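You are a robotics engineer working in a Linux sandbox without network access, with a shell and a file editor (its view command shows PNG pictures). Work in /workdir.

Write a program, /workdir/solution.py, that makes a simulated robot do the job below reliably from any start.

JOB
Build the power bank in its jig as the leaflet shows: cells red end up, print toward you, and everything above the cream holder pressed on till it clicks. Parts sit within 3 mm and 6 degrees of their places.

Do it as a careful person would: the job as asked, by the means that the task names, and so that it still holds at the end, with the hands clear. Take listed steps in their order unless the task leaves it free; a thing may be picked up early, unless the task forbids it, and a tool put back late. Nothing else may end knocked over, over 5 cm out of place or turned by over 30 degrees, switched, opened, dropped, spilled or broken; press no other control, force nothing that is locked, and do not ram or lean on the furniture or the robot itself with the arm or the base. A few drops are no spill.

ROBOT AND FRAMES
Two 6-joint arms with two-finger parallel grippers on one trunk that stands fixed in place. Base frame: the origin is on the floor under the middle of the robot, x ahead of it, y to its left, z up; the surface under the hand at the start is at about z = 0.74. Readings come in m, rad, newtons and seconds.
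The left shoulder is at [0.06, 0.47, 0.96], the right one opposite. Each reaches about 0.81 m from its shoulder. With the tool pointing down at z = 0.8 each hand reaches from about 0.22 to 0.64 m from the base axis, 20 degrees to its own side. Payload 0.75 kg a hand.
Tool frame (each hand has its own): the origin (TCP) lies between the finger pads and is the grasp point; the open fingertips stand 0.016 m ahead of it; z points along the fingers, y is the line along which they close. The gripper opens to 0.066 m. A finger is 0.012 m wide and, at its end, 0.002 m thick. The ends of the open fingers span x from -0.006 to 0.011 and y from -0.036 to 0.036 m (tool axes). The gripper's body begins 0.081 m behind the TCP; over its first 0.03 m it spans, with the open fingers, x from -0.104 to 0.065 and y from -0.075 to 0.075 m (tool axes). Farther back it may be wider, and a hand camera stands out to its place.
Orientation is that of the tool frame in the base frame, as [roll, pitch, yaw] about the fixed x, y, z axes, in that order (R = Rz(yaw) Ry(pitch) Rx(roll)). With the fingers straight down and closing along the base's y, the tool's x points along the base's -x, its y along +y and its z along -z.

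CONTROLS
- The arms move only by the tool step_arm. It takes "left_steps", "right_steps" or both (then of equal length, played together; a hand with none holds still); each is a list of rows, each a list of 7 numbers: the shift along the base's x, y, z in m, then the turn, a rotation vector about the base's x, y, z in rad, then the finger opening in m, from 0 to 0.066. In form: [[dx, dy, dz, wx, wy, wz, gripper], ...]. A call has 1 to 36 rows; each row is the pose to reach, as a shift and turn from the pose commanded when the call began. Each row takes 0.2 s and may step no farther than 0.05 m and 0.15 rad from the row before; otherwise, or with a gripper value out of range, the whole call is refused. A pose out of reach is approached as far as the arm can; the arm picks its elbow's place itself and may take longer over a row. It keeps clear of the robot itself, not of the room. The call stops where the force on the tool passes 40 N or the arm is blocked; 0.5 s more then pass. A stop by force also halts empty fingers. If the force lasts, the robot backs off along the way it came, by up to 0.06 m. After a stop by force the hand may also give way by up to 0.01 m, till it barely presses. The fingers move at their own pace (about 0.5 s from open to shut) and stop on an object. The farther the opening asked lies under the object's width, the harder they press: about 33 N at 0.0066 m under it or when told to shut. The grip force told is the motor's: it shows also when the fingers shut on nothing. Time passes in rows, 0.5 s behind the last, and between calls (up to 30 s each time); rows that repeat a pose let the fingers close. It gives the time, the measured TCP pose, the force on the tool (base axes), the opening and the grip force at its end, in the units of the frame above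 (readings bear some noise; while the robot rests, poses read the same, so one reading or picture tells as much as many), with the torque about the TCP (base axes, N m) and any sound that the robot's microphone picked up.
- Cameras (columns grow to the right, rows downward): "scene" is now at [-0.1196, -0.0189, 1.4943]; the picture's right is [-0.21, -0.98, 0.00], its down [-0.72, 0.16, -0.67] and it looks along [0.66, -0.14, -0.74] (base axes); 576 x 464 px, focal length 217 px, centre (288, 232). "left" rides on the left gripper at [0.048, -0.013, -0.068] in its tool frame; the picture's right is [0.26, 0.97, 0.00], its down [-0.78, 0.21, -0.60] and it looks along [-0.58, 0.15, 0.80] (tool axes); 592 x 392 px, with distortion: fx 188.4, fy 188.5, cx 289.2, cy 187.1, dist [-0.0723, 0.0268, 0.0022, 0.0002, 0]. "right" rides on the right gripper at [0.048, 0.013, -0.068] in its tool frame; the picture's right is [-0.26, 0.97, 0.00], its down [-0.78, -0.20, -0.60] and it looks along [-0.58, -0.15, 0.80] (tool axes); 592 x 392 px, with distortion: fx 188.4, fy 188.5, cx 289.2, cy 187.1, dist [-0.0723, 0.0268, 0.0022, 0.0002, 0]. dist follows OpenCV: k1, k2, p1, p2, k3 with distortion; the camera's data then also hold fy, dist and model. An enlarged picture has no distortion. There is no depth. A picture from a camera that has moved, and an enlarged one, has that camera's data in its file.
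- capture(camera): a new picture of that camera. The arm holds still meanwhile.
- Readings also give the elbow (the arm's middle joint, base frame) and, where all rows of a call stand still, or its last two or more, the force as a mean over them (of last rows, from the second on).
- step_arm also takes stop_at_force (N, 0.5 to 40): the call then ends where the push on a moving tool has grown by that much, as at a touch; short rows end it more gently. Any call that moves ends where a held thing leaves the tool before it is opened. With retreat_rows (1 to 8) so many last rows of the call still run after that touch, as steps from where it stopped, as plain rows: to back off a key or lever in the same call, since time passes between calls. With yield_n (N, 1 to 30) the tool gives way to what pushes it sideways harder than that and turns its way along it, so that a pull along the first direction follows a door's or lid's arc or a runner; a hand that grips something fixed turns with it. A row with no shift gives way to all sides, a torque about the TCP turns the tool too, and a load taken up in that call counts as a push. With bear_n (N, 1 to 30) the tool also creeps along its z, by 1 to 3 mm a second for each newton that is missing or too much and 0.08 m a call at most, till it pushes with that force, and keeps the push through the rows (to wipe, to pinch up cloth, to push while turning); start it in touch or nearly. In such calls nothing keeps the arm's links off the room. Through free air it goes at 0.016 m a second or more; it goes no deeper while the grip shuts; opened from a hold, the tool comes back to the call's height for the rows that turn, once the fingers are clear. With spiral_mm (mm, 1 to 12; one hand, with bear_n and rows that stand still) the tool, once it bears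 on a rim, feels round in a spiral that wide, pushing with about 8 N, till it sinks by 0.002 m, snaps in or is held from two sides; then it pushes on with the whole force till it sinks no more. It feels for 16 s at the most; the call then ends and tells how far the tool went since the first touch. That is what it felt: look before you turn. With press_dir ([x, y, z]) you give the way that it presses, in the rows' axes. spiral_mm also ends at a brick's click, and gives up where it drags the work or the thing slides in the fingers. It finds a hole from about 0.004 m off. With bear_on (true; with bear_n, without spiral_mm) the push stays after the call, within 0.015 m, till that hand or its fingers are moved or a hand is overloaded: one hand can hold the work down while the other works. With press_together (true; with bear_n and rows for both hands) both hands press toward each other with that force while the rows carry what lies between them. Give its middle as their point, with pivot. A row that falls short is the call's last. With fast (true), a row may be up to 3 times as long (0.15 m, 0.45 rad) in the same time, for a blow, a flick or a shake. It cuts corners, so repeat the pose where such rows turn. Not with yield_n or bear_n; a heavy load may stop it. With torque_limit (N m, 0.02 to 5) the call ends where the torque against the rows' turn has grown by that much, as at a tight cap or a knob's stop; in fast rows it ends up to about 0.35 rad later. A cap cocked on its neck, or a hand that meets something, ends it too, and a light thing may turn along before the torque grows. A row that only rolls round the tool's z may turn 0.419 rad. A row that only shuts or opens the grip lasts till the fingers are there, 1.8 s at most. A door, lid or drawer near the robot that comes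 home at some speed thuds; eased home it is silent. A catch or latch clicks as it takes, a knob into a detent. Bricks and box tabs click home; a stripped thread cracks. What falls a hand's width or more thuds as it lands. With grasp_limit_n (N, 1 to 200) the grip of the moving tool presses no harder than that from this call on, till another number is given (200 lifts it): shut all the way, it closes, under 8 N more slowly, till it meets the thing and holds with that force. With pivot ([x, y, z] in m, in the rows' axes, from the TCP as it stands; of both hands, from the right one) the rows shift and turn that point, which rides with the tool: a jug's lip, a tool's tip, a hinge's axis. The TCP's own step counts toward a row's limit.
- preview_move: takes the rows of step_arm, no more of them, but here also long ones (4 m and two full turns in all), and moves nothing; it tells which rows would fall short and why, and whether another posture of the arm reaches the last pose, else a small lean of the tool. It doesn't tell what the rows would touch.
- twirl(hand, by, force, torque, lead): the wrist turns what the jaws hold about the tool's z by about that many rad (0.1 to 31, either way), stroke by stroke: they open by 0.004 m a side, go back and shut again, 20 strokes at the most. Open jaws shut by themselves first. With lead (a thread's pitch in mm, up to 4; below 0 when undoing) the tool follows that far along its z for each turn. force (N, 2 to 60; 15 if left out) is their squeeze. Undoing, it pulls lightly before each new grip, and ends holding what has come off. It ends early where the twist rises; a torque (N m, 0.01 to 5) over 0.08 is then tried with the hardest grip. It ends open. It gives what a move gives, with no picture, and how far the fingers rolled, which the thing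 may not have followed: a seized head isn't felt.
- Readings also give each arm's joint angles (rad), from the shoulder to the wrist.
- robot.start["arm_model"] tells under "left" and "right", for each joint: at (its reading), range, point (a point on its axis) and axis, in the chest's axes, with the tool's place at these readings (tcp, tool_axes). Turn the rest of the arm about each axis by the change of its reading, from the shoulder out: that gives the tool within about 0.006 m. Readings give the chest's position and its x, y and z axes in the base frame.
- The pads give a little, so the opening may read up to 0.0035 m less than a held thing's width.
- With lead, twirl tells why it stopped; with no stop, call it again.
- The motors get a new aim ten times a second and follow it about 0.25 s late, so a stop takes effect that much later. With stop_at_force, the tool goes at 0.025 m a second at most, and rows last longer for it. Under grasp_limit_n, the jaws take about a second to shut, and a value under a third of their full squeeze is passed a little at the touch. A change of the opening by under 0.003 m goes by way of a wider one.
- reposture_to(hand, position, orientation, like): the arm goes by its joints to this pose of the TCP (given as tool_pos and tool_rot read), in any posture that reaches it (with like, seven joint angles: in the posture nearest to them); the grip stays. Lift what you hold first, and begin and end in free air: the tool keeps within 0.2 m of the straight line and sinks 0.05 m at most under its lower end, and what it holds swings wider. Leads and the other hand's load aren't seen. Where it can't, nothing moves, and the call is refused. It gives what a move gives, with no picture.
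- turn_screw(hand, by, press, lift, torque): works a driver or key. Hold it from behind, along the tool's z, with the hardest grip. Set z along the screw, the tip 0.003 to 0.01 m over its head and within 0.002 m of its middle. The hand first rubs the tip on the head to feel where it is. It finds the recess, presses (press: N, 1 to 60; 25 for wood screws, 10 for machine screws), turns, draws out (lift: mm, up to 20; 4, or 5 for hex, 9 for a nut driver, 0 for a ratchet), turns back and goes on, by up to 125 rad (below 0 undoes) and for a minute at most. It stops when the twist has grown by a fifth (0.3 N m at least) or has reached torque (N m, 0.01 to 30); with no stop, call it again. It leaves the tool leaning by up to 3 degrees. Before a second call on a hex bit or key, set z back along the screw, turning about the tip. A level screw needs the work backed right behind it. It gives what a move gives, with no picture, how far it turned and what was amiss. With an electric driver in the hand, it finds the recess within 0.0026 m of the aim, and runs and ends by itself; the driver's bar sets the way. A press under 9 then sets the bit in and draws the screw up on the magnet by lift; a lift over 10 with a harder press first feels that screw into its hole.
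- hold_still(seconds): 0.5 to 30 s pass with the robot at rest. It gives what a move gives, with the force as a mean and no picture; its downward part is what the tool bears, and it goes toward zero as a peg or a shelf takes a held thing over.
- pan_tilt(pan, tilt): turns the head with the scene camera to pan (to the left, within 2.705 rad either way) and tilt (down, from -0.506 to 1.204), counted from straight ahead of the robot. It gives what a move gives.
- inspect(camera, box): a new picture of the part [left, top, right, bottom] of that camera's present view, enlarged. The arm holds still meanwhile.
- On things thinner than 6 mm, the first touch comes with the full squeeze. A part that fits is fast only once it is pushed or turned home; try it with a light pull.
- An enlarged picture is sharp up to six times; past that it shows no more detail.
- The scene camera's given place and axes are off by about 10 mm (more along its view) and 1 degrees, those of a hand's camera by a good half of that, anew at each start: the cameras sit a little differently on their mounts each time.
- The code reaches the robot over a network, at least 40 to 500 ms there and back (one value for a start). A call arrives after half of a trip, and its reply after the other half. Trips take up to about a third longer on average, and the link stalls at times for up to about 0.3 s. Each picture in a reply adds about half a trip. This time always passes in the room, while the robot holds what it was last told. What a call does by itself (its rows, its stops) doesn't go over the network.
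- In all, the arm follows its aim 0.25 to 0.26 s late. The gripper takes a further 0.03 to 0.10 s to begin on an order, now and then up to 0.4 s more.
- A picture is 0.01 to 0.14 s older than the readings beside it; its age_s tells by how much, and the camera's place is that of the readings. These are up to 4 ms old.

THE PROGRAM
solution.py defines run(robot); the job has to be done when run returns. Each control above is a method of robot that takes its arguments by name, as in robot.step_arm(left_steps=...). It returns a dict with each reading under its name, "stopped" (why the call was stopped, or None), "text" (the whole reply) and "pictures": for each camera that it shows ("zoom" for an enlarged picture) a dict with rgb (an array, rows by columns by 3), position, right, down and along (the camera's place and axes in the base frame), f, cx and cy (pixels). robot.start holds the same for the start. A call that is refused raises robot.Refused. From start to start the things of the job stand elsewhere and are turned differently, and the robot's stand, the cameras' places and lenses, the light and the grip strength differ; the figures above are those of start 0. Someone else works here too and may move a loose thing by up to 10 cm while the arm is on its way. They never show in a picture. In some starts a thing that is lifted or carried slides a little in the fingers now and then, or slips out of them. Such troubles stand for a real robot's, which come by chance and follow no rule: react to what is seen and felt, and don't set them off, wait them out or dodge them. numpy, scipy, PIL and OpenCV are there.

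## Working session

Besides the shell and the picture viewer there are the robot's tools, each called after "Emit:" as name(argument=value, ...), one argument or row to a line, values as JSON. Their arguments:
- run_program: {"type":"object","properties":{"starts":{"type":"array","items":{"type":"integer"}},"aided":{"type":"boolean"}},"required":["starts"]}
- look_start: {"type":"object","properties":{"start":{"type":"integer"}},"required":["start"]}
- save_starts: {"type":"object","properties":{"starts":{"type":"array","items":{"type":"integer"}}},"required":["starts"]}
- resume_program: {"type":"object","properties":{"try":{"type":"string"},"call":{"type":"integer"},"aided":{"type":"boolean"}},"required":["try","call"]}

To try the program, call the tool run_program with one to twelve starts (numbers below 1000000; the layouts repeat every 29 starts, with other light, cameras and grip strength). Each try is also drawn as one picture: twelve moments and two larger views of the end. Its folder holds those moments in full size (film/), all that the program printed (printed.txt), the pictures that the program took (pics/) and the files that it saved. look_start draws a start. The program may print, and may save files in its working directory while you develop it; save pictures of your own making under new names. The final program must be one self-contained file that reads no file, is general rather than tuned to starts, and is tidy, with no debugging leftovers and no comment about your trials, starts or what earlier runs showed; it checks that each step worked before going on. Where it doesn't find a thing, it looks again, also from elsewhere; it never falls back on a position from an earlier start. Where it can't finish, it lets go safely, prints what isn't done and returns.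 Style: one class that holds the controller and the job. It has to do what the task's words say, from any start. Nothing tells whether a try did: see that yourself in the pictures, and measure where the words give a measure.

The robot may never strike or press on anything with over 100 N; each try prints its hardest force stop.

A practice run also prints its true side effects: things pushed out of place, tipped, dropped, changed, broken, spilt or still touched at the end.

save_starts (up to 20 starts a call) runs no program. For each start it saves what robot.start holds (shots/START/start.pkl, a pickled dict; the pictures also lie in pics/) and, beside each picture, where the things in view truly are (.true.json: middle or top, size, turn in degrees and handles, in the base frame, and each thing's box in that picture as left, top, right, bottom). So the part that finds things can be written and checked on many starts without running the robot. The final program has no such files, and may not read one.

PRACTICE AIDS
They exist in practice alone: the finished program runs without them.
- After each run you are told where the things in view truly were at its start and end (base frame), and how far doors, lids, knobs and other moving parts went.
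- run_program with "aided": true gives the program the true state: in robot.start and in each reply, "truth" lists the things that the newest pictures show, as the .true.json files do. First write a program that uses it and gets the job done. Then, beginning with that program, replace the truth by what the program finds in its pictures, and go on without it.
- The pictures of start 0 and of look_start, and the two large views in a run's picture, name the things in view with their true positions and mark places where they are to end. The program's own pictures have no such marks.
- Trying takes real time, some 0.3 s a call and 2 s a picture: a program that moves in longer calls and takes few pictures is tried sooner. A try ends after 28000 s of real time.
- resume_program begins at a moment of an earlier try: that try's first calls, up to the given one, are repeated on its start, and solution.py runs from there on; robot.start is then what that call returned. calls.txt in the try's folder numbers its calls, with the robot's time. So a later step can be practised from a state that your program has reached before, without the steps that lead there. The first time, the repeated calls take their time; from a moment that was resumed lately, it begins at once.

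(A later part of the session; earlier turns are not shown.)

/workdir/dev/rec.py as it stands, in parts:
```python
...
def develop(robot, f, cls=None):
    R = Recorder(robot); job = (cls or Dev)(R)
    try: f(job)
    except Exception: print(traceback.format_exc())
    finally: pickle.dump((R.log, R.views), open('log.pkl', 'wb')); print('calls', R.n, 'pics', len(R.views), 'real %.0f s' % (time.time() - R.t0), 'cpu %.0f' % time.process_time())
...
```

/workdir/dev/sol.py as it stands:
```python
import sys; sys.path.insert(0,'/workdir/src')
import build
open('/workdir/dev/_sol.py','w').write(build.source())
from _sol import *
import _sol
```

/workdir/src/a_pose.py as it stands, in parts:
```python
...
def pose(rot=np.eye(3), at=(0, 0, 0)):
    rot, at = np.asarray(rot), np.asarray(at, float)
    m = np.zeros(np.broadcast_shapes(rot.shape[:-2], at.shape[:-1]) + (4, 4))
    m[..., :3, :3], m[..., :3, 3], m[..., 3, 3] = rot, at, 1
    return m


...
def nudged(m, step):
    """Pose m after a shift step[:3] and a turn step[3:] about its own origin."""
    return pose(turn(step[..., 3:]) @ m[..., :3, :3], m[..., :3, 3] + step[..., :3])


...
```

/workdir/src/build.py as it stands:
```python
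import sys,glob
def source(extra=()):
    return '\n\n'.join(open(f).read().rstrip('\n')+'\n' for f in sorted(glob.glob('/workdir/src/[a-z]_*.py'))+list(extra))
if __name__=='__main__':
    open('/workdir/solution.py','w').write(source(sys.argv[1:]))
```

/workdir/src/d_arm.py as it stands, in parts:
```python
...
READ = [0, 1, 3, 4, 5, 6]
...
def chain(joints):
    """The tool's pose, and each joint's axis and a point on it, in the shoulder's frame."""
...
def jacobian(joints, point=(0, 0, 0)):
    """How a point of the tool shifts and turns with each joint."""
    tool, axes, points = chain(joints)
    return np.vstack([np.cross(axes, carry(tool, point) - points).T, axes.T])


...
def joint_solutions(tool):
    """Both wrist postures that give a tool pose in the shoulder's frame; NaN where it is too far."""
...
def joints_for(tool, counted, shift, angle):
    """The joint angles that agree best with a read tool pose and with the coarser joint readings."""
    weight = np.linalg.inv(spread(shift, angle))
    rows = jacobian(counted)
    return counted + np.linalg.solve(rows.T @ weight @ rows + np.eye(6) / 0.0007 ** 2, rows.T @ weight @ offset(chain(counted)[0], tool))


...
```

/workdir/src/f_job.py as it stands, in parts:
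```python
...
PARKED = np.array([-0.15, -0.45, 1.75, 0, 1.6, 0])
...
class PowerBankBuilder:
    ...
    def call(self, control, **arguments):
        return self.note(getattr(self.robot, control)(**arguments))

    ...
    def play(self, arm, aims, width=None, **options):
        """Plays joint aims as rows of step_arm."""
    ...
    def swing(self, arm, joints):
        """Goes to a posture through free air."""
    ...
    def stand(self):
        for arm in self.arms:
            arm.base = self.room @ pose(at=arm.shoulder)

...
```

Emit:
run_program(
  starts=[0],
)

```text
start 0: the program ran to its end; ended at 217 s after 154 calls; force stops 1, the hardest at 46 N; side effects: none; picture: runs/010_start0/film.png
truly, at the start (base frame, m): teal battery cell middle [0.448, 0.295, 0.78], turned 90.0 degrees; teal battery cell middle [0.448, 0.243, 0.78], turned 130.0 degrees; teal battery cell middle [0.448, 0.191, 0.78], turned 170.0 degrees; teal battery cell middle [0.374, 0.163, 0.772], turned 9.0 degrees; teal battery cell middle [0.546, 0.315, 0.78], turned -15.0 degrees; teal battery cell middle [0.513, 0.243, 0.78], turned -70.0 degrees; teal battery cell middle [0.513, 0.191, 0.78], turned -30.0 degrees; teal battery cell middle [0.513, 0.139, 0.78], turned 10.0 degrees; cream cell holder middle [0.653, 0.305, 0.762], turned 123.0 degrees; red contact rail middle [0.599, 0.088, 0.76], turned -146.0 degrees; red contact rail middle [0.41, 0.046, 0.754], turned 97.0 degrees; green charge board middle [0.5, 0.022, 0.76], turned -90.0 degrees; white charge display middle [0.501, -0.138, 0.756], turned 88.0 degrees; grey case shell middle [0.594, -0.244, 0.792], turned 44.0 degrees; black case lid middle [0.376, -0.318, 0.755], turned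 83.0 degrees; orange button cap middle [0.453, -0.2, 0.755], turned -141.0 degrees
truly, at the end (base frame, m): teal battery cell middle [0.448, 0.295, 0.78], turned 90.0 degrees; teal battery cell middle [0.448, 0.243, 0.78], turned 130.0 degrees; teal battery cell middle [0.448, 0.191, 0.78], turned 170.0 degrees; teal battery cell middle [0.374, 0.163, 0.772], turned 9.0 degrees; teal battery cell middle [0.546, 0.315, 0.78], turned -15.0 degrees; teal battery cell middle [0.513, 0.243, 0.78], turned -70.0 degrees; teal battery cell middle [0.513, 0.191, 0.78], turned -30.0 degrees; teal battery cell middle [0.513, 0.139, 0.78], turned 10.0 degrees; cream cell holder middle [0.653, 0.305, 0.762], turned 123.0 degrees; red contact rail middle [0.599, 0.088, 0.76], turned -146.0 degrees; red contact rail middle [0.41, 0.046, 0.754], turned 97.0 degrees; green charge board middle [0.5, 0.022, 0.76], turned -90.0 degrees; white charge display middle [0.501, -0.138, 0.756], turned 88.0 degrees; grey case shell middle [0.594, -0.244, 0.792], turned 44.0 degrees; black case lid middle [0.376, -0.318, 0.755], turned 83.0 degrees; orange button cap middle [0.453, -0.2, 0.755], turned -141.0 degrees
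ht_tool_rot: [3.124, 0.55, -3.098]
right_force: [-4.8, -6.2, 10.8]
right_mean force: [-5.74, -6.34, 10.32]
right_torque: [-0.02, 0.11, 0.09]
right_gripper_width: 0.0001
right_grip_force: 25.9
right_joint angles: [1.1, 0.604, 0.0, 1.913, -1.011, 0.553, 1.913]
right_elbow: [0.1573, -0.2763, 1.1754]
right joints allow a turn about the tool's z of: [1.047, -4.887]
chest position: [-0.0001, 0.0001, 0.96]
chest axes: [[1.0, 0.0, 0.0002], [0.0, 1.0, 0.0], [-0.0002, 0.0, 1.0]]
head pan, tilt: [-0.213, 0.831]
5 [  57.9 -268.4   -4.4] [-3.62 -4.98 14.88] dq [-2.4 10.5  0.2 -0.7 -6.9  5.2] tau [-0.09 -5.46 -0.91 -0.28  1.11 -0.01]
10 [  57.9 -268.4   -4.4] [-1.75 -2.18 19.25] dq [ 0.2 19.6  7.  15.  -9.5  5.1] tau [ 0.08 -7.92 -3.12 -0.92  1.03 -0.19]
20 [  58.1 -268.4   -4.6] [ 3.16  0.45 27.52] dq [ 10.4  39.3  23.5  21.3 -12.    9. ] tau [ -1.01 -12.65  -7.04  -1.7    0.81  -0.07]
  STOPPED 132 stopped in row 3 (right hand): the force on the tool passed its limit at 46 N (the readings are from after the stop); the commanded pose is now the measured one
28 [  56.5 -269.    -3.9] [-0.51 -0.11  0.23] dq [ 10.3  54.7  34.7  51.7 -17.5  -1.9] tau [ 0.23 -0.07  0.05 -0.01 -0.08 -0.05]
18 [  53.2 -262.2    0.6] [-0.69  0.3  -3.25] dq [ 12.   38.1  32.1  43.1 -10.4   3.1] tau [ 0.16  1.48  0.78  0.36 -0.1   0.16]
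j0 1 [  45.2 -268.7    1.7] [ 1.81  3.12 -3.53] dq [20.7 38.8 32.7 56.1 -5.3 -2. ] tau [ 0.17  0.93 -0.62 -0.05 -0.52  0.03]
j0 -1 [  61.6 -250.3    1.9] [ 1.4   2.47 -3.22] dq [13.7 40.5 31.  52.3 -6.3  5.1] tau [ 0.27  0.95 -0.37 -0.02 -0.49 -0.02]
j3 1 [  56.  -263.7   -0.1] [ 0.76 -0.05 -2.84] dq [ 15.9  40.   33.2  55.3 -17.1   2. ] tau [-0.13  1.19  0.51 -0.05 -0.11 -0.12]
j3 -1 [  50.6 -256.     4.8] [ 0.48  1.92 -3.03] dq [15.2 40.8 33.2 44.1 -5.   7. ] tau [ 0.23  1.03 -0.05  0.17 -0.32  0.13]
j4 1 [  59.1 -258.4    3.5] [ 1.65  3.03 -3.39] dq [15.7 41.8 33.1 47.4 -9.1  7.1] tau [ 0.26  0.92 -0.56 -0.05 -0.51  0.01]
j4 -1 [  46.9 -261.2    2.6] [ 1.06  0.9  -1.31] dq [ 15.4  42.2  33.4  49.1 -11.9   2.9] tau [-0.1   0.41 -0.15 -0.1  -0.08 -0.06]
j5 1 [  52.7 -259.3    3.5] [ 1.01  0.54 -1.38] dq [ 15.3  42.2  34.3  50.2 -12.3   8.1] tau [-0.11  0.49 -0.02 -0.13 -0.08 -0.11]
j5 -1 [  51.2 -260.1    3.4] [ 0.42  1.26 -2.67] dq [14.8 43.  34.2 47.1 -5.1  0.1] tau [ 0.11  0.9   0.04  0.16 -0.28  0.13]
off [  40.9 -245.2   20.5] [ 0.06  0.46 -3.73] dq [15.8 26.1 35.8 39.9  1.3 21.1] tau [ 0.21  1.68  0.79  0.17 -0.29 -0.04]
calls 154 pics 22 real 273 s cpu 5
```

```bash
cd /workdir/runs/010_start0; head -90 printed.txt | cut -c1-200; cd ../../dev; python3 - <<'E'
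import pickle
L,V=pickle.load(open('../runs/010_start0/log.pkl','rb'))
print([e['text'][:300] for e in L if e['call']=='step_arm'][3])
print([k for k in L[131]])
E
```

```text
0.715560321307828 [-0.048 -0.625 -0.748]
0.9565918288201177 [-1.  -0.2 -3.   0.3  1.4  1. ]
right [ 1.12  0.29  1.78  2.47 -1.19 -2.55] 0.6 1363 [ 12.6   0.6  11.3  33.9 -28.7  20.5]
right [ 0.88  0.9   0.58 -0.43  1.46 -0.1 ] 0.75 847 [-3.4  0.8  0.7  5.2  3.5  4.9]
right [ 0.89  0.08  2.18 -0.92  0.3   2.12] 0.66 1234 [-1.1 -0.8  0.2 -0.   1.9  5.7]
right [0.64 0.15 2.17 1.52 0.34 0.59] 0.74 1283 [ 1.6  0.3 -0.   3.5 -0.7 -1. ]
right [ 0.8   0.81  0.69  2.77 -1.31  0.63] 0.7 1465 [-0.3 -1.6 -1.2 -0.8  0.5 -0.1]
right [ 0.78  0.69  0.89  2.84 -1.63 -1.43] 0.83 684 [ 1.  -0.4 -0.  -1.   1.  -1.7]
right [ 0.51  0.47  1.47  0.56  0.82 -2.17] 0.67 1261 [ 0.1 -0.2  0.3  1.1 -3.7 -1.1]
right [ 0.5   0.24  2.03 -1.75 -0.27 -1.1 ] 0.69 1514 [ 0.2 -0.2  0.2  1.2 -1.6 -0.2]
[-1.9 -0.5  4.  45.2 17.5 -0.3] [-13.6   7.9   0.7   0.9   1.7  -7.5] 0.5147335639492508
0.9573117695998553 [-1.   1.5  0.6  3.5 -1.8  5.4]
left [-0.17  0.13  1.79  2.79 -1.16  2.78] 0.66 1224 [10.6 20.7 -9.1 30.  29.9  7.1]
left [-0.53  0.85  0.63 -0.04  1.5   0.04] 0.71 1311 [ 1.5 -3.  -0.4  0.1  2.7 -3.4]
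left [-0.95  0.09  2.3  -1.59 -0.41 -0.57] 0.6 702 [-4.2  0.4 -0.3  4.7  4.   0.7]
left [-1.04  0.19  1.92  0.63  0.62 -2.45] 0.62 1311 [-0.5  1.3  0.9  2.   2.2  2.1]
left [-0.23  0.87  0.73 -0.56  1.37 -2.57] 0.65 1611 [ 0.1 -0.2  1.1  2.  -1.9 -0.5]
left [-0.16  0.15  1.82 -0.45  0.97 -1.13] 0.76 467 [ 0.1 -0.7  0.4 -1.3 -0.4  0.4]
left [-0.66  0.23  1.88 -0.15  0.47  1.41] 0.61 1341 [ 0.  -0.9 -0.9 -0.1  3.1 -0.7]
left [-0.4   0.21  2.04  2.12 -0.27  0.24] 0.61 1286 [-0.5  0.5 -0.7  0.9  0.3  3.4]
[  2.6  -1.3  -5.3 -29.9 -33.   19.6] [-18.9  -6.6   0.8  -6.   -3.9  10.8] 0.5693369385554952
checkpoint 46  real 107 s
hover [-0.28 -0.11  3.68] [ 1.  5. -3.]
glide [0, 0, 0.008] [-1.88  0.04  2.25] [ 4. -2.  3.]
   settle [-0.95 -0.49 -2.23] [-0.  4.  1.] [[-2.7, 0.0, 5.0, 1.4, 0.1, 0.0], [0.0, -2.0, -5.0, 2.2, 0.0, -1.1]]
   settle [ 0.02 -0.24 -1.94] [ 0. -2.  1.] [[-3.1, -0.5, 5.0, 3.3, 0.1, 1.4], [0.0, -2.0, -5.0, 2.2, -0.2, -1.1]]
   settle [ 0.8  -0.01 -0.01] [-4. -2. -5.] [[-3.1, -3.4, 10.0, 3.3, 0.1, 6.4], [0.0, -2.0, -5.0, -2.8, -5.2, -1.1]]
glide [0.001, 0, 0.003] [1.22 0.52 0.4 ] [ 1.  0. -4.]
   settle [ 0.4   0.35 -0.67] [1. 2. 0.] [[-1.8, -3.4, 6.7, 5.7, 4.3, 4.0], [0.5, -2.5, -8.1, -2.1, -5.2, -5.6]]
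   settle [0.15 0.62 0.21] [6. 1. 5.] [[-1.8, 1.6, 1.7, 5.7, 4.3, 1.4], [1.5, -2.5, -8.1, 2.9, -0.2, -5.6]]
   settle [-0.65  0.58  0.82] [6. 5. 7.] [[-1.8, 1.6, -2.3, 5.7, 4.3, 1.4], [2.4, -2.2, -8.1, 4.4, 4.8, -5.6]]
glide [0.0005, 0.0007, 0.003] [-0.3  -0.17  3.7 ] [-3.  4. -3.]
   settle [-0.66 -1.07 -1.26] [-5. -4.  1.] [[-1.8, 1.6, 2.7, 4.0, 0.4, 6.4], [2.6, -0.5, -6.1, -0.6, -0.2, -3.0]]
   settle [ 0.03 -0.35 -2.69] [-0. -4.  5.] [[-0.9, 4.0, 2.7, 9.0, 5.4, 6.4], [2.6, -0.5, -11.1, -0.6, -0.2, -6.9]]
   settle [ 0.67 -0.4  -2.71] [-1. -6.  3.] [[-0.9, 0.9, 1.6, 9.0, 5.4, 6.4], [2.6, -0.5, -11.1, 0.8, -0.3, -4.9]]
glide [0.0005, 0.0007, -0.007] [0.41 0.15 4.04] [-0.  0. -0.]
   settle [-0.56  0.73  2.29] [ 4.  5. -0.] [[-0.9, 0.9, 1.0, 7.3, 3.7, 6.4], [2.6, 6.6, -11.1, 0.8, -0.3, -4.9]]
   settle [ 0.05 -0.33 -1.13] [-2.  3. -5.] [[-0.9, 0.9, 1.0, 7.3, 3.7, 1.7], [1.2, 4.5, -8.8, 0.8, -2.5, -4.9]]
   settle [ 0.53 -1.31 -1.8 ] [-8. -1. -4.] [[-0.9, 2.3, 1.0, 2.3, -1.3, 4.6], [1.2, 4.5, -8.4, 0.8, -2.5, -4.9]]
glide [0, 0, 0.01] [-0.39  0.29  0.14] [ 0.  7. -3.]
   settle [0.07 0.9  0.81] [6. 1. 1.] [[-0.9, 2.9, 3.3, 7.3, -1.3, -3.9], [2.1, 4.5, -10.3, -1.2, 4.3, -4.9]]
   settle [0.26 0.56 0.3 ] [ 5. -1.  1.] [[-0.9, 2.9, 3.3, 7.3, -1.3, -5.4], [2.5, 4.5, -11.6, 2.9, 6.4, -4.9]]
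   settle [-0.4   0.08  0.2 ] [4. 1. 2.] [[-0.9, 2.9, 2.7, 7.3, -1.3, -6.5], [2.5, 4.5, -11.6, 5.4, 9.3, -4.9]]
creep [-0.96 -0.63  0.68] [ 5. -1.  4.]
hover [-1.95 -0.35 -1.14] [ 6. -2.  9.]
glide [0, 0, 0.008] [-1.46  0.05  1.88] [2. 1. 3.]
   settle [-1.26  0.77  1.16] [7. 5. 2.] [[-2.4, -0.3, 5.5, 3.6, -3.4, -2.4], [0.5, -1.3, -7.0, 1.0, 2.1, -2.4]]
   settle [0.28 0.55 0.17] [0. 2. 2.] [[-2.4, 2.2, 5.5, 3.6, -3.4, 2.6], [0.5, -1.3, -5.5, -4.0, 2.1, -2.4]]
   settle [ 1.27 -0.07 -1.06] [-4.  5. -5.] [[-2.4, 2.2, 5.5, 8.6, -3.4, 2.6], [0.6, -1.3, -5.5, -4.0, 5.9, -7.4]]
glide [0.001, 0, 0.003] [-0.77  1.11  5.36] [14. -2.  8.]
   settle [ 0.38 -0.59  0.07] [ 1. -8.  6.] [[-2.4, 2.2, 5.5, 12.9, 1.6, 2.6], [0.6, 4.2, -6.3, -7.2, 0.9, -2.4]]
   settle [ 0.53 -0.87 -2.44] [-5. -2.  5.] [[-0.3, 2.2, 0.7, 12.9, 4.7, 2.6], [0.6, 3.7, -6.3, -12.2, 0.9, 2.6]]
   settle [ 0.35 -1.54 -2.77] [-15.   7.  -3.] [[-0.3, 3.8, -3.0, 7.9, 4.7, 2.6], [0.6, 3.7, -6.3, -12.2, -2.0, 1.7]]
glide [0.0005, 0.0007, 0.003] [-0.25  1.67  2.96] [-3.  9. -7.]
   settle [-0.21  1.76  1.81] [7. 1. 1.] [[-0.3, 3.8, 2.0, 7.9, 9.7, -2.4], [2.2, -0.9, -4.4, -12.2, -7.0, 3.2]]
   settle [-0.63  1.16  1.5 ] [4. 3. 0.] [[-0.3, 4.3, 2.0, 7.9, 9.7, -2.4], [3.1, -0.9, 0.6, -14.5, -5.1, 5.8]]
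   settle [ 0.45 -0.2  -2.04] [ 4. -5.  4.] [[-0.3, 3.3, 2.0, 7.9, 9.7, -2.4], [3.1, -0.9, -4.4, -14.5, -0.1, 5.8]]
glide [0.0005, 0.0007, -0.007] [-2.67 -0.75  5.53] [-5. 14. -4.]
   settle [-0.95 -0.32  0.59] [-4.  1.  7.] [[0.9, 3.3, 7.0, -2.1, 4.4, 2.6], [3.1, 2.7, -2.6, -14.5, -0.1, 10.4]]
   settle [ 0.22 -1.02 -2.64] [-9. -2.  4.] [[0.2, 3.3, 7.0, -3.5, 4.4, 2.6], [3.1, 2.7, -4.4, -14.5, -0.1, 7.2]]
   settle [ 0.61 -0.08 -1.72] [-8.  3. -3.] [[0.2, 3.4, 6.6, 1.5, 3.7, 2.6], [3.1, 2.7, -4.4, -14.5, -0.1, 2.2]]
glide [0, 0, 0.01] [ 1.07  0.   -4.82] [-1. -8. -1.]
   settle [ 1.2  -0.52 -2.45] [  2. -18.   8.] [[0.2, -3.7, 6.9, 1.5, 3.7, -2.4], [2.0, 2.7, -5.0, -12.1, -0.8, 2.2]]
   settle [0.66 0.03 1.91] [  5. -10.   5.] [[0.3, 0.4, 5.6, 1.5, -0.7, -2.4], [2.0, 2.7, -5.0, -7.1, -0.8, 3.8]]
   settle [-0.45  0.48  2.6 ] [5. 1. 0.] [[0.3, 0.4, 5.0, 1.5, 2.2, -2.4], [2.0, 2.5, -5.0, -2.1, -0.8, -1.0]]
creep [0.14 0.51 0.64] [ 2.  0. -2.]
hover [-0.26  1.31 -1.03] [ 0. -1.  3.]
glide [0, 0, 0.008] [-1.45 -1.77  1.21] [ 1.  3. -0.]
   settle [ 1.26 -0.85 -1.22] [-4. -3. -1.] [[-2.5, 0.9, 1.4, 0.0, 2.0, -2.8], [1.5, 1.4, -5.9, -1.0, 2.1, -0.5]]
   settle [ 0.45  0.18 -0.51] [ 2. -2.  4.] [[-2.5, 2.2, 0.6, 3.9, 2.9, -2.8], [-0.1, 1.4, -5.9, -1.0, 2.1, -0.5]]
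   settle [ 0.35 -0.07 -0.05] [ 0. -1.  4.] [[-2.5, 2.3, 0.2, 3.9, 2.9, -2.8], [-0.1, 1.4, -5.9, -0.3, 0.6, 2.1]]
glide [0.001, 0, 0.003] [-0.4  -0.36  1.8 ] [ 2.  1. -5.]
   settle [-0.19  0.37  0.73] [ 3.  2. -4.] [[-2.9, 2.3, 0.9, 3.9, 2.9, -4.3], [-0.1, 5.6, -6.8, 1.3, 0.6, -2.9]]
   settle [ 0.03  0.98 -0.48] [ 3.  1. -6.] [[-2.9, 2.3, 1.1, 3.9, 2.9, -8.0], [-0.1, 4.3, -6.8, 1.6, 3.5, -2.9]]
   settle [ 1.1  -1.06 -0.1 ] [-7. -5. -0.] [[-2.9, 2.9, 1.1, 3.9, 2.9, -4.9], [0.4, 4.3, -6.8, -1.1, -1.5, -2.9]]
glide [0.0005, 0.0007, 0.003] [ 0.36 -0.24  0.05] [-2. -1.  1.]
   settle [ 0.24 -0.12 -0.03] [-2. -1.  0.] [[-2.9, 2.9, 1.6, 2.3, -2.4, -4.9], [0.9, 1.1, -6.8, -1.1, -1.5, -0.8]]
   settle [-0.23  0.65  0.12] [ 3. -1. -1.] [[-2.9, 4.2, 1.6, 6.2, -1.3, -4.9], [0.0, 1.1, -5.9, -1.1, -1.5, -4.9]]
   settle [-0.84 -0.9  -0.46] [0. 1. 5.] [[-2.9, 4.0, 1.6, 6.2, -1.3, 0.1], [0.0, 1.1, -7.5, -3.4, 1.2, -4.9]]
glide [0.0005, 0.0007, -0.007] [-0.83  0.81  2.12] [4. 5. 4.]
   settle [ 1.86 -0.93 -1.06] [-8. -6.  2.] [[-1.2, 4.0, 1.6, 4.7, 0.7, 0.1], [0.0, 0.7, -6.8, -3.4, -3.8, 3.9]]
   settle [ 0.21  0.95 -0.83] [ 0.  2. -2.] [[-1.2, 4.0, 1.9, 4.9, 5.7, 0.1], [1.2, 0.7, -6.8, -3.4, -3.8, 3.5]]
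   settle [-0.47  0.06 -0.35] [ 1.  2. -2.] [[-1.2, 3.6, 1.9, 4.4, 5.7, 0.1], [0.7, 0.7, -7.7, -3.4, -0.3, 1.3]]
glide [0, 0, 0.01] [ 1.18 -1.69 -1.95] [-1. -3. -2.]
   settle [ 0.21 -0.84  0.09] [-0. -1. -2.] [[-1.4, 4.3, -3.5, 5.4, 5.7, -1.8], [-0.6, 0.7, -7.7, -3.4, 1.7, 1.3]]
   settle [-0.69  0.11  0.27] [ 4.  2. -2.] [[-2.5, 4.3, -4.5, 5.4, 8.7, -4.4], [-0.6, -0.5, -7.7, -3.4, 1.7, 1.3]]
   settle [-0.92  0.34  0.38] [ 4.  3. -2.] [[-3.5, 4.3, -3.7, 5.4, 8.7, -7.1], [-0.6, 0.0, -7.7, -3.4, 3.6, 1.3]]
creep [-0.95  1.22  0.58] [ 5.  3. -3.]
touch [[  57.794 -264.063   -1.716]
 [  57.709 -272.605   -6.721]]
time_s: 39.9
left_tool_pos: [0.317, 0.4312, 1.1412]
left_tool_rot: [-3.138, 0.239, 2.993]
left_force: [1.6, -0.6, -0.1]
left_mean force: [0.86, -0.08, 0.5]
left_torque: [0.02, 0.02, 0.02]
left_gripper_width: 0.0659
left_grip_force: 0.0
left_joint angles: [0.148, -0.45, 0.0, 1.754, 0.003, 1.599, -0.0
['stopped', 'text', 'time_s', 'left_tool_pos', 'left_tool_rot', 'left_force', 'left_torque', 'left_gripper_width', 'left_grip_force', 'left_joint angles', 'left_elbow', 'right_tool_pos', 'right_tool_rot', 'right_force', 'right_torque', 'right_gripper_width', 'right_grip_force', 'right_joint angles', 'right_elbow', "right joints allow a turn about the tool's z of", 'chest position', 'chest axes', 'head pan, tilt', 'stops so far', 'stopped in row 3 (right hand)', 'call', 'kw', 'n']
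```

```bash
cd /workdir/dev; export OMP_NUM_THREADS=1; cat > an.py <<'E'
from sol import *
import pickle
np.set_printoptions(linewidth=220,suppress=True,precision=1)
def track(run,h='right'):
    L,V=pickle.load(open('/workdir/runs/%s/log.pkl'%run,'rb')); s=1 if h=='right' else -1; sg=np.array([s,1,1,s,1,s]); sh=np.array([.06,-.47*s,.96]); cmd=None; out=[]
    for e in L:
        if h+'_tool_pos' not in e: continue
        T=pose(Rotation.from_euler('xyz',e[h+'_tool_rot']).as_matrix(),e[h+'_tool_pos']-sh); cnt=np.array(e[h+'_joint angles'])[READ]*sg; q=joints_for(T,cnt,.08e-3,.002)
        rows=None
        if e['call']=='reposture_to' and e['kw']['hand']==h: cmd=pose(Rotation.from_euler('xyz',e['kw']['orientation']).as_matrix(),e['kw']['position']-sh)
        if h+'_steps' in e['kw'] and cmd is not None:
            rows=nudged(cmd,np.array(e['kw'][h+'_steps'])[:,:6]); cmd=rows[-1]
        if e.get('stopped'): cmd=T
        if cmd is None: continue
        def ik(M): S=joint_solutions(M); return S[np.abs(S-q).sum(1).argmin()]
        f=np.r_[e.get(h+'_mean force',e[h+'_force']),e[h+'_torque']]
        out.append(Record(n=e['n'],call=e['call'],t=e['time_s'],q=q,cnt=cnt,c=ik(cmd),rows=None if rows is None else np.array([ik(r) for r in rows]),tau=jacobian(q).T@f,e=e,T=T))
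    return out
if __name__=='__main__':
    O=[o for o in track('010_start0') if o.n>46]; q0=O[2].q
    for o in O[1:26]+O[50:66]:
        if o is O[50]: q0=o.q
        print(o.n,'%.1f'%o.t,0 if o.rows is None else len(o.rows),'c',(o.c-q0)*1e3,'q',(o.q-q0)*1e3,'c-q',(o.c-o.q)*1e3,'tau',o.tau.round(1))
E
python3 an.py
```

```text
48 75.5 6 c [ -3.7 -17.  -18.7  -6.7   2.3  -3.1] q [  1.9  -0.4 -12.3   0.1  11.  -10.9] c-q [ -5.6 -16.6  -6.4  -6.8  -8.7   7.8] tau [-1.3  0.1  2.2  0.1  2.2 -0.1]
49 76.5 2 c [ -6.2 -17.2  -8.6   1.1   1.5  -0.7] q [0. 0. 0. 0. 0. 0.] c-q [ -6.2 -17.2  -8.6   1.1   1.5  -0.7] tau [ 0.9 -1.2 -1.5 -0.2 -0.9 -0. ]
50 77.4 2 c [ -7.  -43.1  -8.7  -6.9   3.6  -6.7] q [-0.4 -0.2 -0.5 -2.1  3.6 -4. ] c-q [ -6.6 -43.   -8.2  -4.9   0.   -2.7] tau [ 0.9  2.3  0.8  0.5 -0.5  0.1]
51 78.4 2 c [ -7.4 -45.9 -11.7  -0.3   4.9  -7.2] q [ -1.4   0.1  -9.9   6.8  15.4 -10.8] c-q [ -6.1 -46.   -1.8  -7.1 -10.5   3.6] tau [-0.3  2.2  1.4  0.3  0.3  0. ]
52 79.8 4 c [ -8.8 -18.1   2.3 -11.2  -8.3   7.4] q [-3.5 -0.8 10.3 -8.7 -4.9  9. ] c-q [ -5.3 -17.3  -8.   -2.5  -3.4  -1.7] tau [ 0.2 -0.5 -0.1  0.   0.1  0.1]
53 80.7 2 c [  0.8 -16.8   2.9 -12.   -9.6   8.8] q [ -3.2   0.2  12.1  -8.8 -10.1   8.9] c-q [  4.  -17.   -9.2  -3.2   0.5  -0.1] tau [ 0.4 -1.5 -1.8 -0.3 -1.  -0. ]
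54 81.7 2 c [  1.8 -42.7   1.5 -11.5 -12.1   7.4] q [ -3.2  -2.9  17.6 -14.3 -16.2  10.1] c-q [  5.  -39.8 -16.1   2.8   4.1  -2.7] tau [ 0.8  1.1 -1.3 -0.  -1.8 -0. ]
55 82.7 2 c [  2.7 -21.1   0.2  -8.8 -11.1   7.2] q [ -3.2  -4.3  18.5 -12.2 -19.6  10. ] c-q [  5.9 -16.8 -18.2   3.4   8.6  -2.8] tau [ 0.4 -0.8 -0.8 -0.1 -0.3 -0. ]
56 83.8 3 c [  3.5 -11.4 -19.3  -0.3   3.1  -1.8] q [-2.6  1.2 -7.2  6.9  6.2 -7. ] c-q [  6.1 -12.6 -12.1  -7.3  -3.1   5.2] tau [-1.5  0.2  2.3  0.2  2.3  0.1]
57 84.8 2 c [  3.4  -5.7 -13.7  -1.4   1.9  -6. ] q [-0.7  9.5 -7.7  2.7  5.3 -7. ] c-q [  4.1 -15.1  -6.   -4.2  -3.4   1. ] tau [-1.3 -1.3  0.6 -0.1  1.3  0.1]
58 85.8 2 c [ -6.6 -31.1 -12.3  -3.8  -0.8  -2.9] q [-2.3  7.5  3.8 -6.9 -7.4  0. ] c-q [ -4.4 -38.6 -16.1   3.1   6.6  -2.9] tau [ 1.5  1.  -1.7 -0.  -2.2 -0. ]
59 86.8 2 c [ -6.9 -34.3 -10.7  -7.2  -4.6  -0.9] q [-2.5  7.4  3.6 -6.9 -4.6  0. ] c-q [ -4.4 -41.6 -14.3  -0.3  -0.   -0.9] tau [ 1.2  1.8 -0.1  0.3 -1.1  0.1]
60 88.3 5 c [ -6.8   2.5 -10.6 -16.  -15.5  18. ] q [ -3.1  13.4   3.6 -10.9 -11.5  12.2] c-q [ -3.7 -10.9 -14.1  -5.   -4.    5.9] tau [-0.8 -0.1  1.4  0.1  1.5 -0. ]
61 89.3 2 c [ -6.4   9.8 -12.  -17.  -18.8  19.7] q [ -2.8  17.8   2.9 -16.2 -18.8  21. ] c-q [ -3.6  -8.  -14.9  -0.8   0.   -1.3] tau [-0.5 -0.8  0.2 -0.1  0.7 -0.1]
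62 90.3 2 c [  2.5  12.   -5.7 -17.1 -17.6  21.6] q [ -2.2  22.1   2.9 -14.  -15.5  24. ] c-q [  4.7 -10.1  -8.6  -3.1  -2.2  -2.3] tau [-1.   0.2  0.8  0.   0.8  0. ]
63 91.2 2 c [  2.5 -18.5  -5.2 -17.  -16.4  17.6] q [ -1.9  21.8   3.   -8.8 -10.3  17. ] c-q [  4.3 -40.3  -8.3  -8.2  -6.    0.6] tau [-0.   1.8  0.6  0.2 -0.3  0.1]
64 93.0 6 c [  3.8 -45.4 -17.7   2.7   7.   -9.4] q [-1.3 -4.9 -5.   5.1  6.9 -4.1] c-q [  5.1 -40.5 -12.7  -2.3   0.1  -5.3] tau [ 1.1  1.3 -1.   0.  -1.6  0. ]
65 94.0 2 c [  4.3 -46.  -11.6  -2.6   8.6 -12.8] q [-1.3 -6.4 -1.4 -3.6  4.2 -4.9] c-q [  5.6 -39.6 -10.2   1.    4.5  -7.9] tau [ 1.3  0.8 -2.  -0.1 -2.4  0. ]
66 94.9 2 c [  4.9 -45.9 -11.2  -2.2  11.  -14.3] q [-1.  -6.6  0.4 -3.9  4.4 -4.8] c-q [  6.  -39.3 -11.5   1.7   6.6  -9.5] tau [ 1.8  1.  -2.   0.  -2.6  0.1]
67 95.9 2 c [  5.3 -45.8 -12.3   2.1  12.8 -15.5] q [-0.3 -7.   1.  -2.2  3.3 -5. ] c-q [  5.6 -38.8 -13.3   4.3   9.5 -10.5] tau [ 1.2  0.2 -2.3 -0.2 -2.4 -0. ]
68 99.5 0 c [  5.3 -45.8 -12.3   2.1  12.8 -15.5] q [ 1.4 -8.5  2.7 -4.   4.  -4.9] c-q [  3.9 -37.3 -15.    6.1   8.8 -10.7] tau [ 1.3  0.6 -1.9 -0.1 -2.3  0. ]
69 101.6 8 c [  17.6 -139.3   -2.3   45.6   87.   -75.8] q [ 13.1 -97.   12.7  44.9  86.8 -67. ] c-q [  4.6 -42.3 -15.    0.7   0.2  -8.9] tau [ 0.   2.4  0.6  0.2 -0.6  0. ]
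70 104.2 0 c [ -97.8 -160.7  151.7  412.5 -423.1 2387.9] q [ -93.1 -118.8  157.7  409.9 -422.7 2380.1] c-q [ -4.7 -41.9  -6.    2.6  -0.3   7.8] tau [ 1.3  1.4 -1.7 -0.1 -1.4 -0.2]
71 106.0 6 c [-110.4  -57.3   97.4  404.6 -459.7 2390. ] q [-105.4  -41.2  105.7  412.9 -448.5 2379.9] c-q [ -4.9 -16.1  -8.3  -8.3 -11.2  10. ] tau [-0.9 -0.2  2.  -0.1  1.4 -0.1]
72 106.9 2 c [-111.8  -57.1  103.1  405.7 -460.  2388.5] q [-106.   -40.5  110.5  400.9 -459.6 2393. ] c-q [ -5.9 -16.6  -7.4   4.9  -0.4  -4.5] tau [ 0.1 -1.7 -1.8 -0.1 -0.7 -0. ]
97 138.2 2 c [  3.4 -28.8 -14.2   2.    1.8   6.2] q [0. 0. 0. 0. 0. 0.] c-q [  3.4 -28.8 -14.2   2.    1.8   6.2] tau [ 0.   1.2  0.4 -0.1 -0.3 -0. ]
98 139.6 4 c [ -6.6  -2.8   2.3   3.6 -15.3   7.7] q [  0.    3.    7.5  -0.  -13.4   9.8] c-q [-6.7 -5.7 -5.2  3.6 -2.  -2.1] tau [ 0.6 -0.7  0.1  0.2  0.2 -0.1]
99 140.5 2 c [ -7.9   1.6  -5.5   3.7 -17.3  -1.5] q [ -1.5   5.1   8.   -0.  -17.4   6.8] c-q [ -6.4  -3.5 -13.5   3.8   0.1  -8.3] tau [ 0.4 -0.4  0.9  0.2  0.8  0.1]
100 141.5 2 c [ -7.8   3.6  -5.9   4.2 -14.8  -5.1] q [ -3.    8.4   7.4   0.3 -19.4   6.8] c-q [ -4.8  -4.8 -13.3   4.    4.7 -12. ] tau [0.2 0.4 1.6 0.2 0.9 0.1]
101 142.5 2 c [  1.2 -20.   -5.6   4.7 -11.4  -9. ] q [-2.7  8.2  6.2  3.4 -7.1 -0.1] c-q [  3.9 -28.2 -11.8   1.3  -4.3  -8.8] tau [-0.2  1.3  0.7  0.  -0.1  0.1]
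102 143.7 3 c [  1.7   1.8 -10.2   0.7 -13.7   2.2] q [ -2.7   9.9   2.6   2.4 -10.9  -0.3] c-q [  4.4  -8.  -12.8  -1.7  -2.8   2.4] tau [-0.4 -0.4  0.5 -0.2  0.5 -0. ]
103 144.6 2 c [  2.1   1.9 -10.2   0.3 -15.7   3.1] q [ -2.8  10.6   1.7   2.6 -10.5  -0.1] c-q [  4.9  -8.7 -11.9  -2.3  -5.2   3.2] tau [-0.2  0.2  2.  -0.   1.3 -0.1]
104 145.6 2 c [  2.1 -16.6  -3.1  -0.4 -17.9   4. ] q [ -1.5  10.5   1.3  -1.9 -13.7   4.8] c-q [  3.5 -27.   -4.3   1.5  -4.2  -0.8] tau [-0.5  0.2 -1.3 -0.3 -0.9 -0.1]
105 146.6 2 c [  1.8 -17.2  -1.5   1.3 -13.7  -4.4] q [  0.4  10.    4.4   2.3 -16.   -2. ] c-q [  1.4 -27.2  -5.9  -1.    2.3  -2.4] tau [-0.3  0.5 -1.5 -0.1 -1.2  0.1]
106 148.3 6 c [ -7.3  17.9   5.1   2.6 -43.6   0.6] q [ -2.6  23.9  10.3   2.5 -41.4  -4.1] c-q [-4.7 -5.9 -5.3  0.1 -2.2  4.6] tau [ 0.4 -0.8 -0.4  0.1  0.  -0. ]
107 149.3 2 c [ -7.3  22.3   6.    2.5 -39.    3.9] q [ -4.5  30.9  11.1   3.6 -33.1  -4. ] c-q [-2.8 -8.5 -5.1 -1.1 -5.9  7.9] tau [ 0.3 -0.2  1.   0.1  0.8 -0. ]
108 150.2 2 c [  0.1   3.2  -1.8   2.9 -40.3   7.3] q [ -4.5  30.6  10.6   2.6 -43.5  -0.2] c-q [  4.7 -27.4 -12.3   0.3   3.2   7.5] tau [ 0.1  0.2 -1.7 -0.1 -1.2 -0.1]
109 151.2 2 c [  2.2   1.    5.8   2.4 -42.9   8.1] q [ -2.   28.8  11.8   2.6 -43.8   2.8] c-q [  4.2 -27.8  -5.9  -0.2   0.9   5.3] tau [-0.   0.7 -0.7 -0.  -0.8 -0. ]
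110 153.0 6 c [  4.  -30.9 -13.7   1.3   5.9   8.5] q [ 1.1 -3.8  6.1  0.6 -0.4  7.1] c-q [  2.9 -27.1 -19.8   0.7   6.2   1.4] tau [-0.4  1.5  0.4 -0.2 -0.3 -0.1]
111 153.9 2 c [ -3.7 -31.6 -18.2   1.6   8.4   1.3] q [ 1.2 -4.8 -0.2  0.7  5.5  7.1] c-q [ -4.9 -26.8 -17.9   0.8   2.9  -5.8] tau [0.  1.7 1.3 0.1 0.1 0.1]
112 154.9 2 c [ -4.8 -14.2 -20.1   1.7   6.8  -1.4] q [ 1.2 -4.7 -1.1  0.5  1.   7. ] c-q [ -6.   -9.5 -18.9   1.2   5.8  -8.4] tau [-0.2 -0.   1.5  0.   1.   0.1]
```

```bash
cd /workdir/dev; export OMP_NUM_THREADS=1; cat > an2.py <<'E'
from an import *
O=[o for o in track('010_start0') if o.n>46]
for o in O[50:76]:
    if o.rows is None: continue
    r=np.array(o.e['kw']['right_steps'])[-1,:6]; ax=chain(o.q)[1]; C=chain(o.c)[0]
    print(o.n,'row',r*1e3,'wrist err',((o.q-o.c)[3:]@ax[3:])*1e3,'cmd pos',((C[:3,3]*1e3)%10),'cmd rpy',(Rotation.from_matrix(C[:3,:3]).as_euler('xyz')*1e3).round(0), 'q-cnt',(o.q-o.cnt)*1e3)
print(O[55].q.round(3)*1000)
E
python3 an2.py; sed -n 95,104p ../runs/010_start0/calls.txt
```

```text
97 row [ -0.7   0.2   0.5   2.3   4.3 -12.9] wrist err [-0.1 -2.3  7.3] cmd pos [9.8 7.2 7.8] cmd rpy [ 3126.    69. -3106.] q-cnt [-1.3  0.7 -0.1 -0.4 -0.4  0.2]
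98 row [ -0.8  -6.8 -15.7 -17.1  18.9 -11.8] wrist err [-3.5 -0.9 -0.1] cmd pos [9.  0.5 2.1] cmd rpy [-3140.    50. -3117.] q-cnt [-1.3 -0.3  0.4 -0.5  0.3  0. ]
99 row [ 2.3  1.6  0.1  3.5 -3.6  7.9] wrist err [-1.7 -2.4 -6.1] cmd pos [1.2 2.  2.2] cmd rpy [ 3139.    53. -3109.] q-cnt [-0.8  0.8  0.9 -0.5  0.3 -0. ]
100 row [-0.5 -0.3 -0.8 -2.8  3.1  3.3] wrist err [ 1.7 -5.6 -9.5] cmd pos [0.8 1.7 1.4] cmd rpy [-3141.    50. -3105.] q-cnt [-0.3  0.1  0.2 -0.1  0.2  0. ]
101 row [ -1.6   4.2  10.3  14.4 -13.6  12.5] wrist err [-3.6  2.  -8.3] cmd pos [9.2 5.9 1.7] cmd rpy [ 3128.    65. -3094.] q-cnt [ 0.  -0.1 -1.  -0.  -0.5  0.1]
102 row [  0.1  -0.5  -8.4 -12.5   8.1  -8.4] wrist err [-1.2  2.9  1.4] cmd pos [9.3 5.4 3.3] cmd rpy [ 3140.    56. -3101.] q-cnt [-0.  -0.4 -0.5 -0.  -0.2 -0.1]
103 row [ 0.2  0.4 -0.   1.2 -1.6 -0.3] wrist err [-2.7  4.9  1.7] cmd pos [9.5 5.7 3.3] cmd rpy [ 3139.    58. -3102.] q-cnt [-0.1  0.3  0.5  0.1  0.2  0.1]
104 row [ 0.  -0.1  6.3  9.5 -9.6 -0.4] wrist err [-3.9  1.9 -0.2] cmd pos [9.5 5.6 9.6] cmd rpy [ 3130.    68. -3103.] q-cnt [-0.8  0.2  0.2 -0.3 -0.   0. ]
105 row [-1.  -0.9 -0.2 -3.4  4.4  7.1] wrist err [ 2.4 -1.  -2.9] cmd pos [8.5 4.7 9.4] cmd rpy [ 3133.    63. -3095.] q-cnt [-0.9 -0.3 -0.7 -0.1 -0.4  0.2]
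106 row [  2.2  -3.  -16.9  -6.9   9.5 -13.7] wrist err [-1.8  1.4  4.6] cmd pos [0.7 1.7 2.5] cmd rpy [ 3140.    53. -3109.] q-cnt [ 0.1 -0.4  0.2  0.1  0.2  0.1]
107 row [-1.3 -1.3 -2.2 -7.1  6.8 -3.4] wrist err [-4.   4.8  7. ] cmd pos [9.4 0.4 0.3] cmd rpy [-3136.    46. -3112.] q-cnt [0.1 0.6 1.  0.2 0.6 0.2]
108 row [  1.4   6.3  10.4  20.8 -19.3   3.8] wrist err [ 1.9 -2.2  7.8] cmd pos [0.8 6.7 0.8] cmd rpy [ 3127.    66. -3109.] q-cnt [0.2 0.3 0.4 0.1 0.2 0. ]
109 row [-2.  -0.8 -1.  -2.2  1.7  1.7] wrist err [ 0.5 -0.4  5.2] cmd pos [8.8 5.9 9.8] cmd rpy [ 3129.    64. -3107.] q-cnt [ 0.7 -0.5 -0.4  0.1 -0.1 -0. ]
110 row [ 0.3  0.9 18.7  0.6 -3.4  0.1] wrist err [ 4.1 -4.6  2.1] cmd pos [9.2 6.8 8.5] cmd rpy [ 3128.    68. -3107.] q-cnt [-0.2 -0.1 -1.   0.1 -0.7  0.3]
111 row [ 3.2 -1.6  1.5  1.5 -1.8 -0.7] wrist err [ 1.9 -2.5 -5.2] cmd pos [2.4 5.2 0. ] cmd rpy [ 3127.    70. -3108.] q-cnt [-0.1 -1.1 -0.4  0.3  0.2  0.3]
112 row [ -0.2  -0.9  -7.2 -10.    9.6   1.6] wrist err [ 4.  -4.7 -7.5] cmd pos [2.2 4.3 2.8] cmd rpy [ 3137.    60. -3106.] q-cnt [-0.1 -1.  -1.3  0.  -0.4  0.2]
113 row [ 0.4 -0.1 -0.3  0.3 -0.   1.4] wrist err [  3.1  -4.2 -10. ] cmd pos [2.6 4.2 2.6] cmd rpy [ 3136.    60. -3104.] q-cnt [-0.2 -0.6 -0.4  0.1 -0.1  0.2]
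115 row [-12.6   1.3  56.7   7.1 -10.4  -8. ] wrist err [ 2.8 -1.2  7.1] cmd pos [0.  5.5 9.3] cmd rpy [ 3129.    70. -3113.] q-cnt [-1.4  1.3  0.  -0.7 -0.5 -0. ]
116 row [0. 0. 0. 0. 0. 0.] wrist err [-5.5  0.2  2.9] cmd pos [0.  5.5 9.3] cmd rpy [ 3129.    70. -3113.] q-cnt [ 0.1  0.6  0.1  0.2 -0.2  0.1]
118 row [ -1.4  -0.4 -26.1  -3.4   5.    0.9] wrist err [ 2.8 -0.7 -1.1] cmd pos [1.7 0.5 6.5] cmd rpy [ 3130.   551. -3090.] q-cnt [-0.4 -0.4 -1.  -0.2 -0.1  0.1]
119 row [ 1.7  4.3  2.3  6.9 -5.3  9. ] wrist err [ 0.5  1.6 -4.8] cmd pos [3.4 4.8 8.8] cmd rpy [ 3122.   556. -3086.] q-cnt [-0.   0.7  0.1  0.2  0.   0.2]
120 row [ 0.4  1.4  7.5 14.9 -4.5 -1. ] wrist err [ 0.5  0.5 -1.2] cmd pos [3.7 6.2 6.3] cmd rpy [ 3105.   561. -3096.] q-cnt [ 0.6  0.5 -0.1  0.  -0.4 -0. ]
121 row [  3.   -3.7   0.   -2.1   0.2 -14.6] wrist err [-1.5  3.9 -1.8] cmd pos [6.8 2.5 6.4] cmd rpy [ 3107.   561. -3109.] q-cnt [ 0.3  0.4 -0.2  0.1 -0.2  0.1]
122 row [ 1.1  2.4  1.5  9.8  0.5 -4.8] wrist err [-2.9  3.4  0.6] cmd pos [7.9 4.9 7.9] cmd rpy [ 3095.   561. -3120.] q-cnt [-0.2 -0.3 -0.7  0.1  0.   0.2]
[ 808.  449. 1718.  -45.  958.  796.]
95 136.3 s step_arm
96 137.2 s step_arm
97 138.2 s step_arm
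98 139.6 s step_arm
99 140.5 s step_arm
100 141.5 s step_arm
101 142.5 s step_arm
102 143.7 s step_arm
103 144.6 s step_arm
104 145.6 s step_arm
```

```bash
cd /workdir/src; cat > ../dev/x2.py <<'E'
def exp(job):
    job.stand(); R, L = job.arms
    job.swing(L, PARKED); job.swing(R, np.array([.808, .3, 1.7, -.045, .958, .796])); job.call('hold_still', seconds=1)
    I = np.eye(6); a0 = R.aim.copy(); q0 = R.joints.copy()
    def rd(tag, r):
        f = np.r_[r.get('right_mean force', r['right_force']), r['right_torque']]
        print('%-6s' % tag, 'c', ((R.aim - a0) * 1e3).round(1), 'q', ((R.joints - q0) * 1e3).round(1), 'tau', (jacobian(R.joints).T @ f).round(2))
    print((a0 - q0) * 1e3)
    for j, d in ((4, .002), (5, .004), (3, .003), (0, .002), (2, .004)):
        for s in [1] * 6 + [-1] * 9 + [1] * 3: rd('j%d' % j, job.play(R, [R.aim + s * d * I[j]]))
    for s in (1, -1, 1, -1): rd('sh1', job.play(R, [R.aim + s * .014 * I[1]]))
    for s in (1, -1, 1, -1): rd('sh5', job.play(R, [R.aim + s * .014 * I[1] * k / 5 for k in range(1, 6)]))
    for s in range(3): rd('hold', job.play(R, [R.aim] * 3))
    for s in [1] * 10: rd('j1', job.play(R, [R.aim + s * .004 * I[1]]))
def run(robot): develop(robot, exp)
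E
python3 build.py ../dev/rec.py ../dev/x2.py
```

```text
(no output)
```

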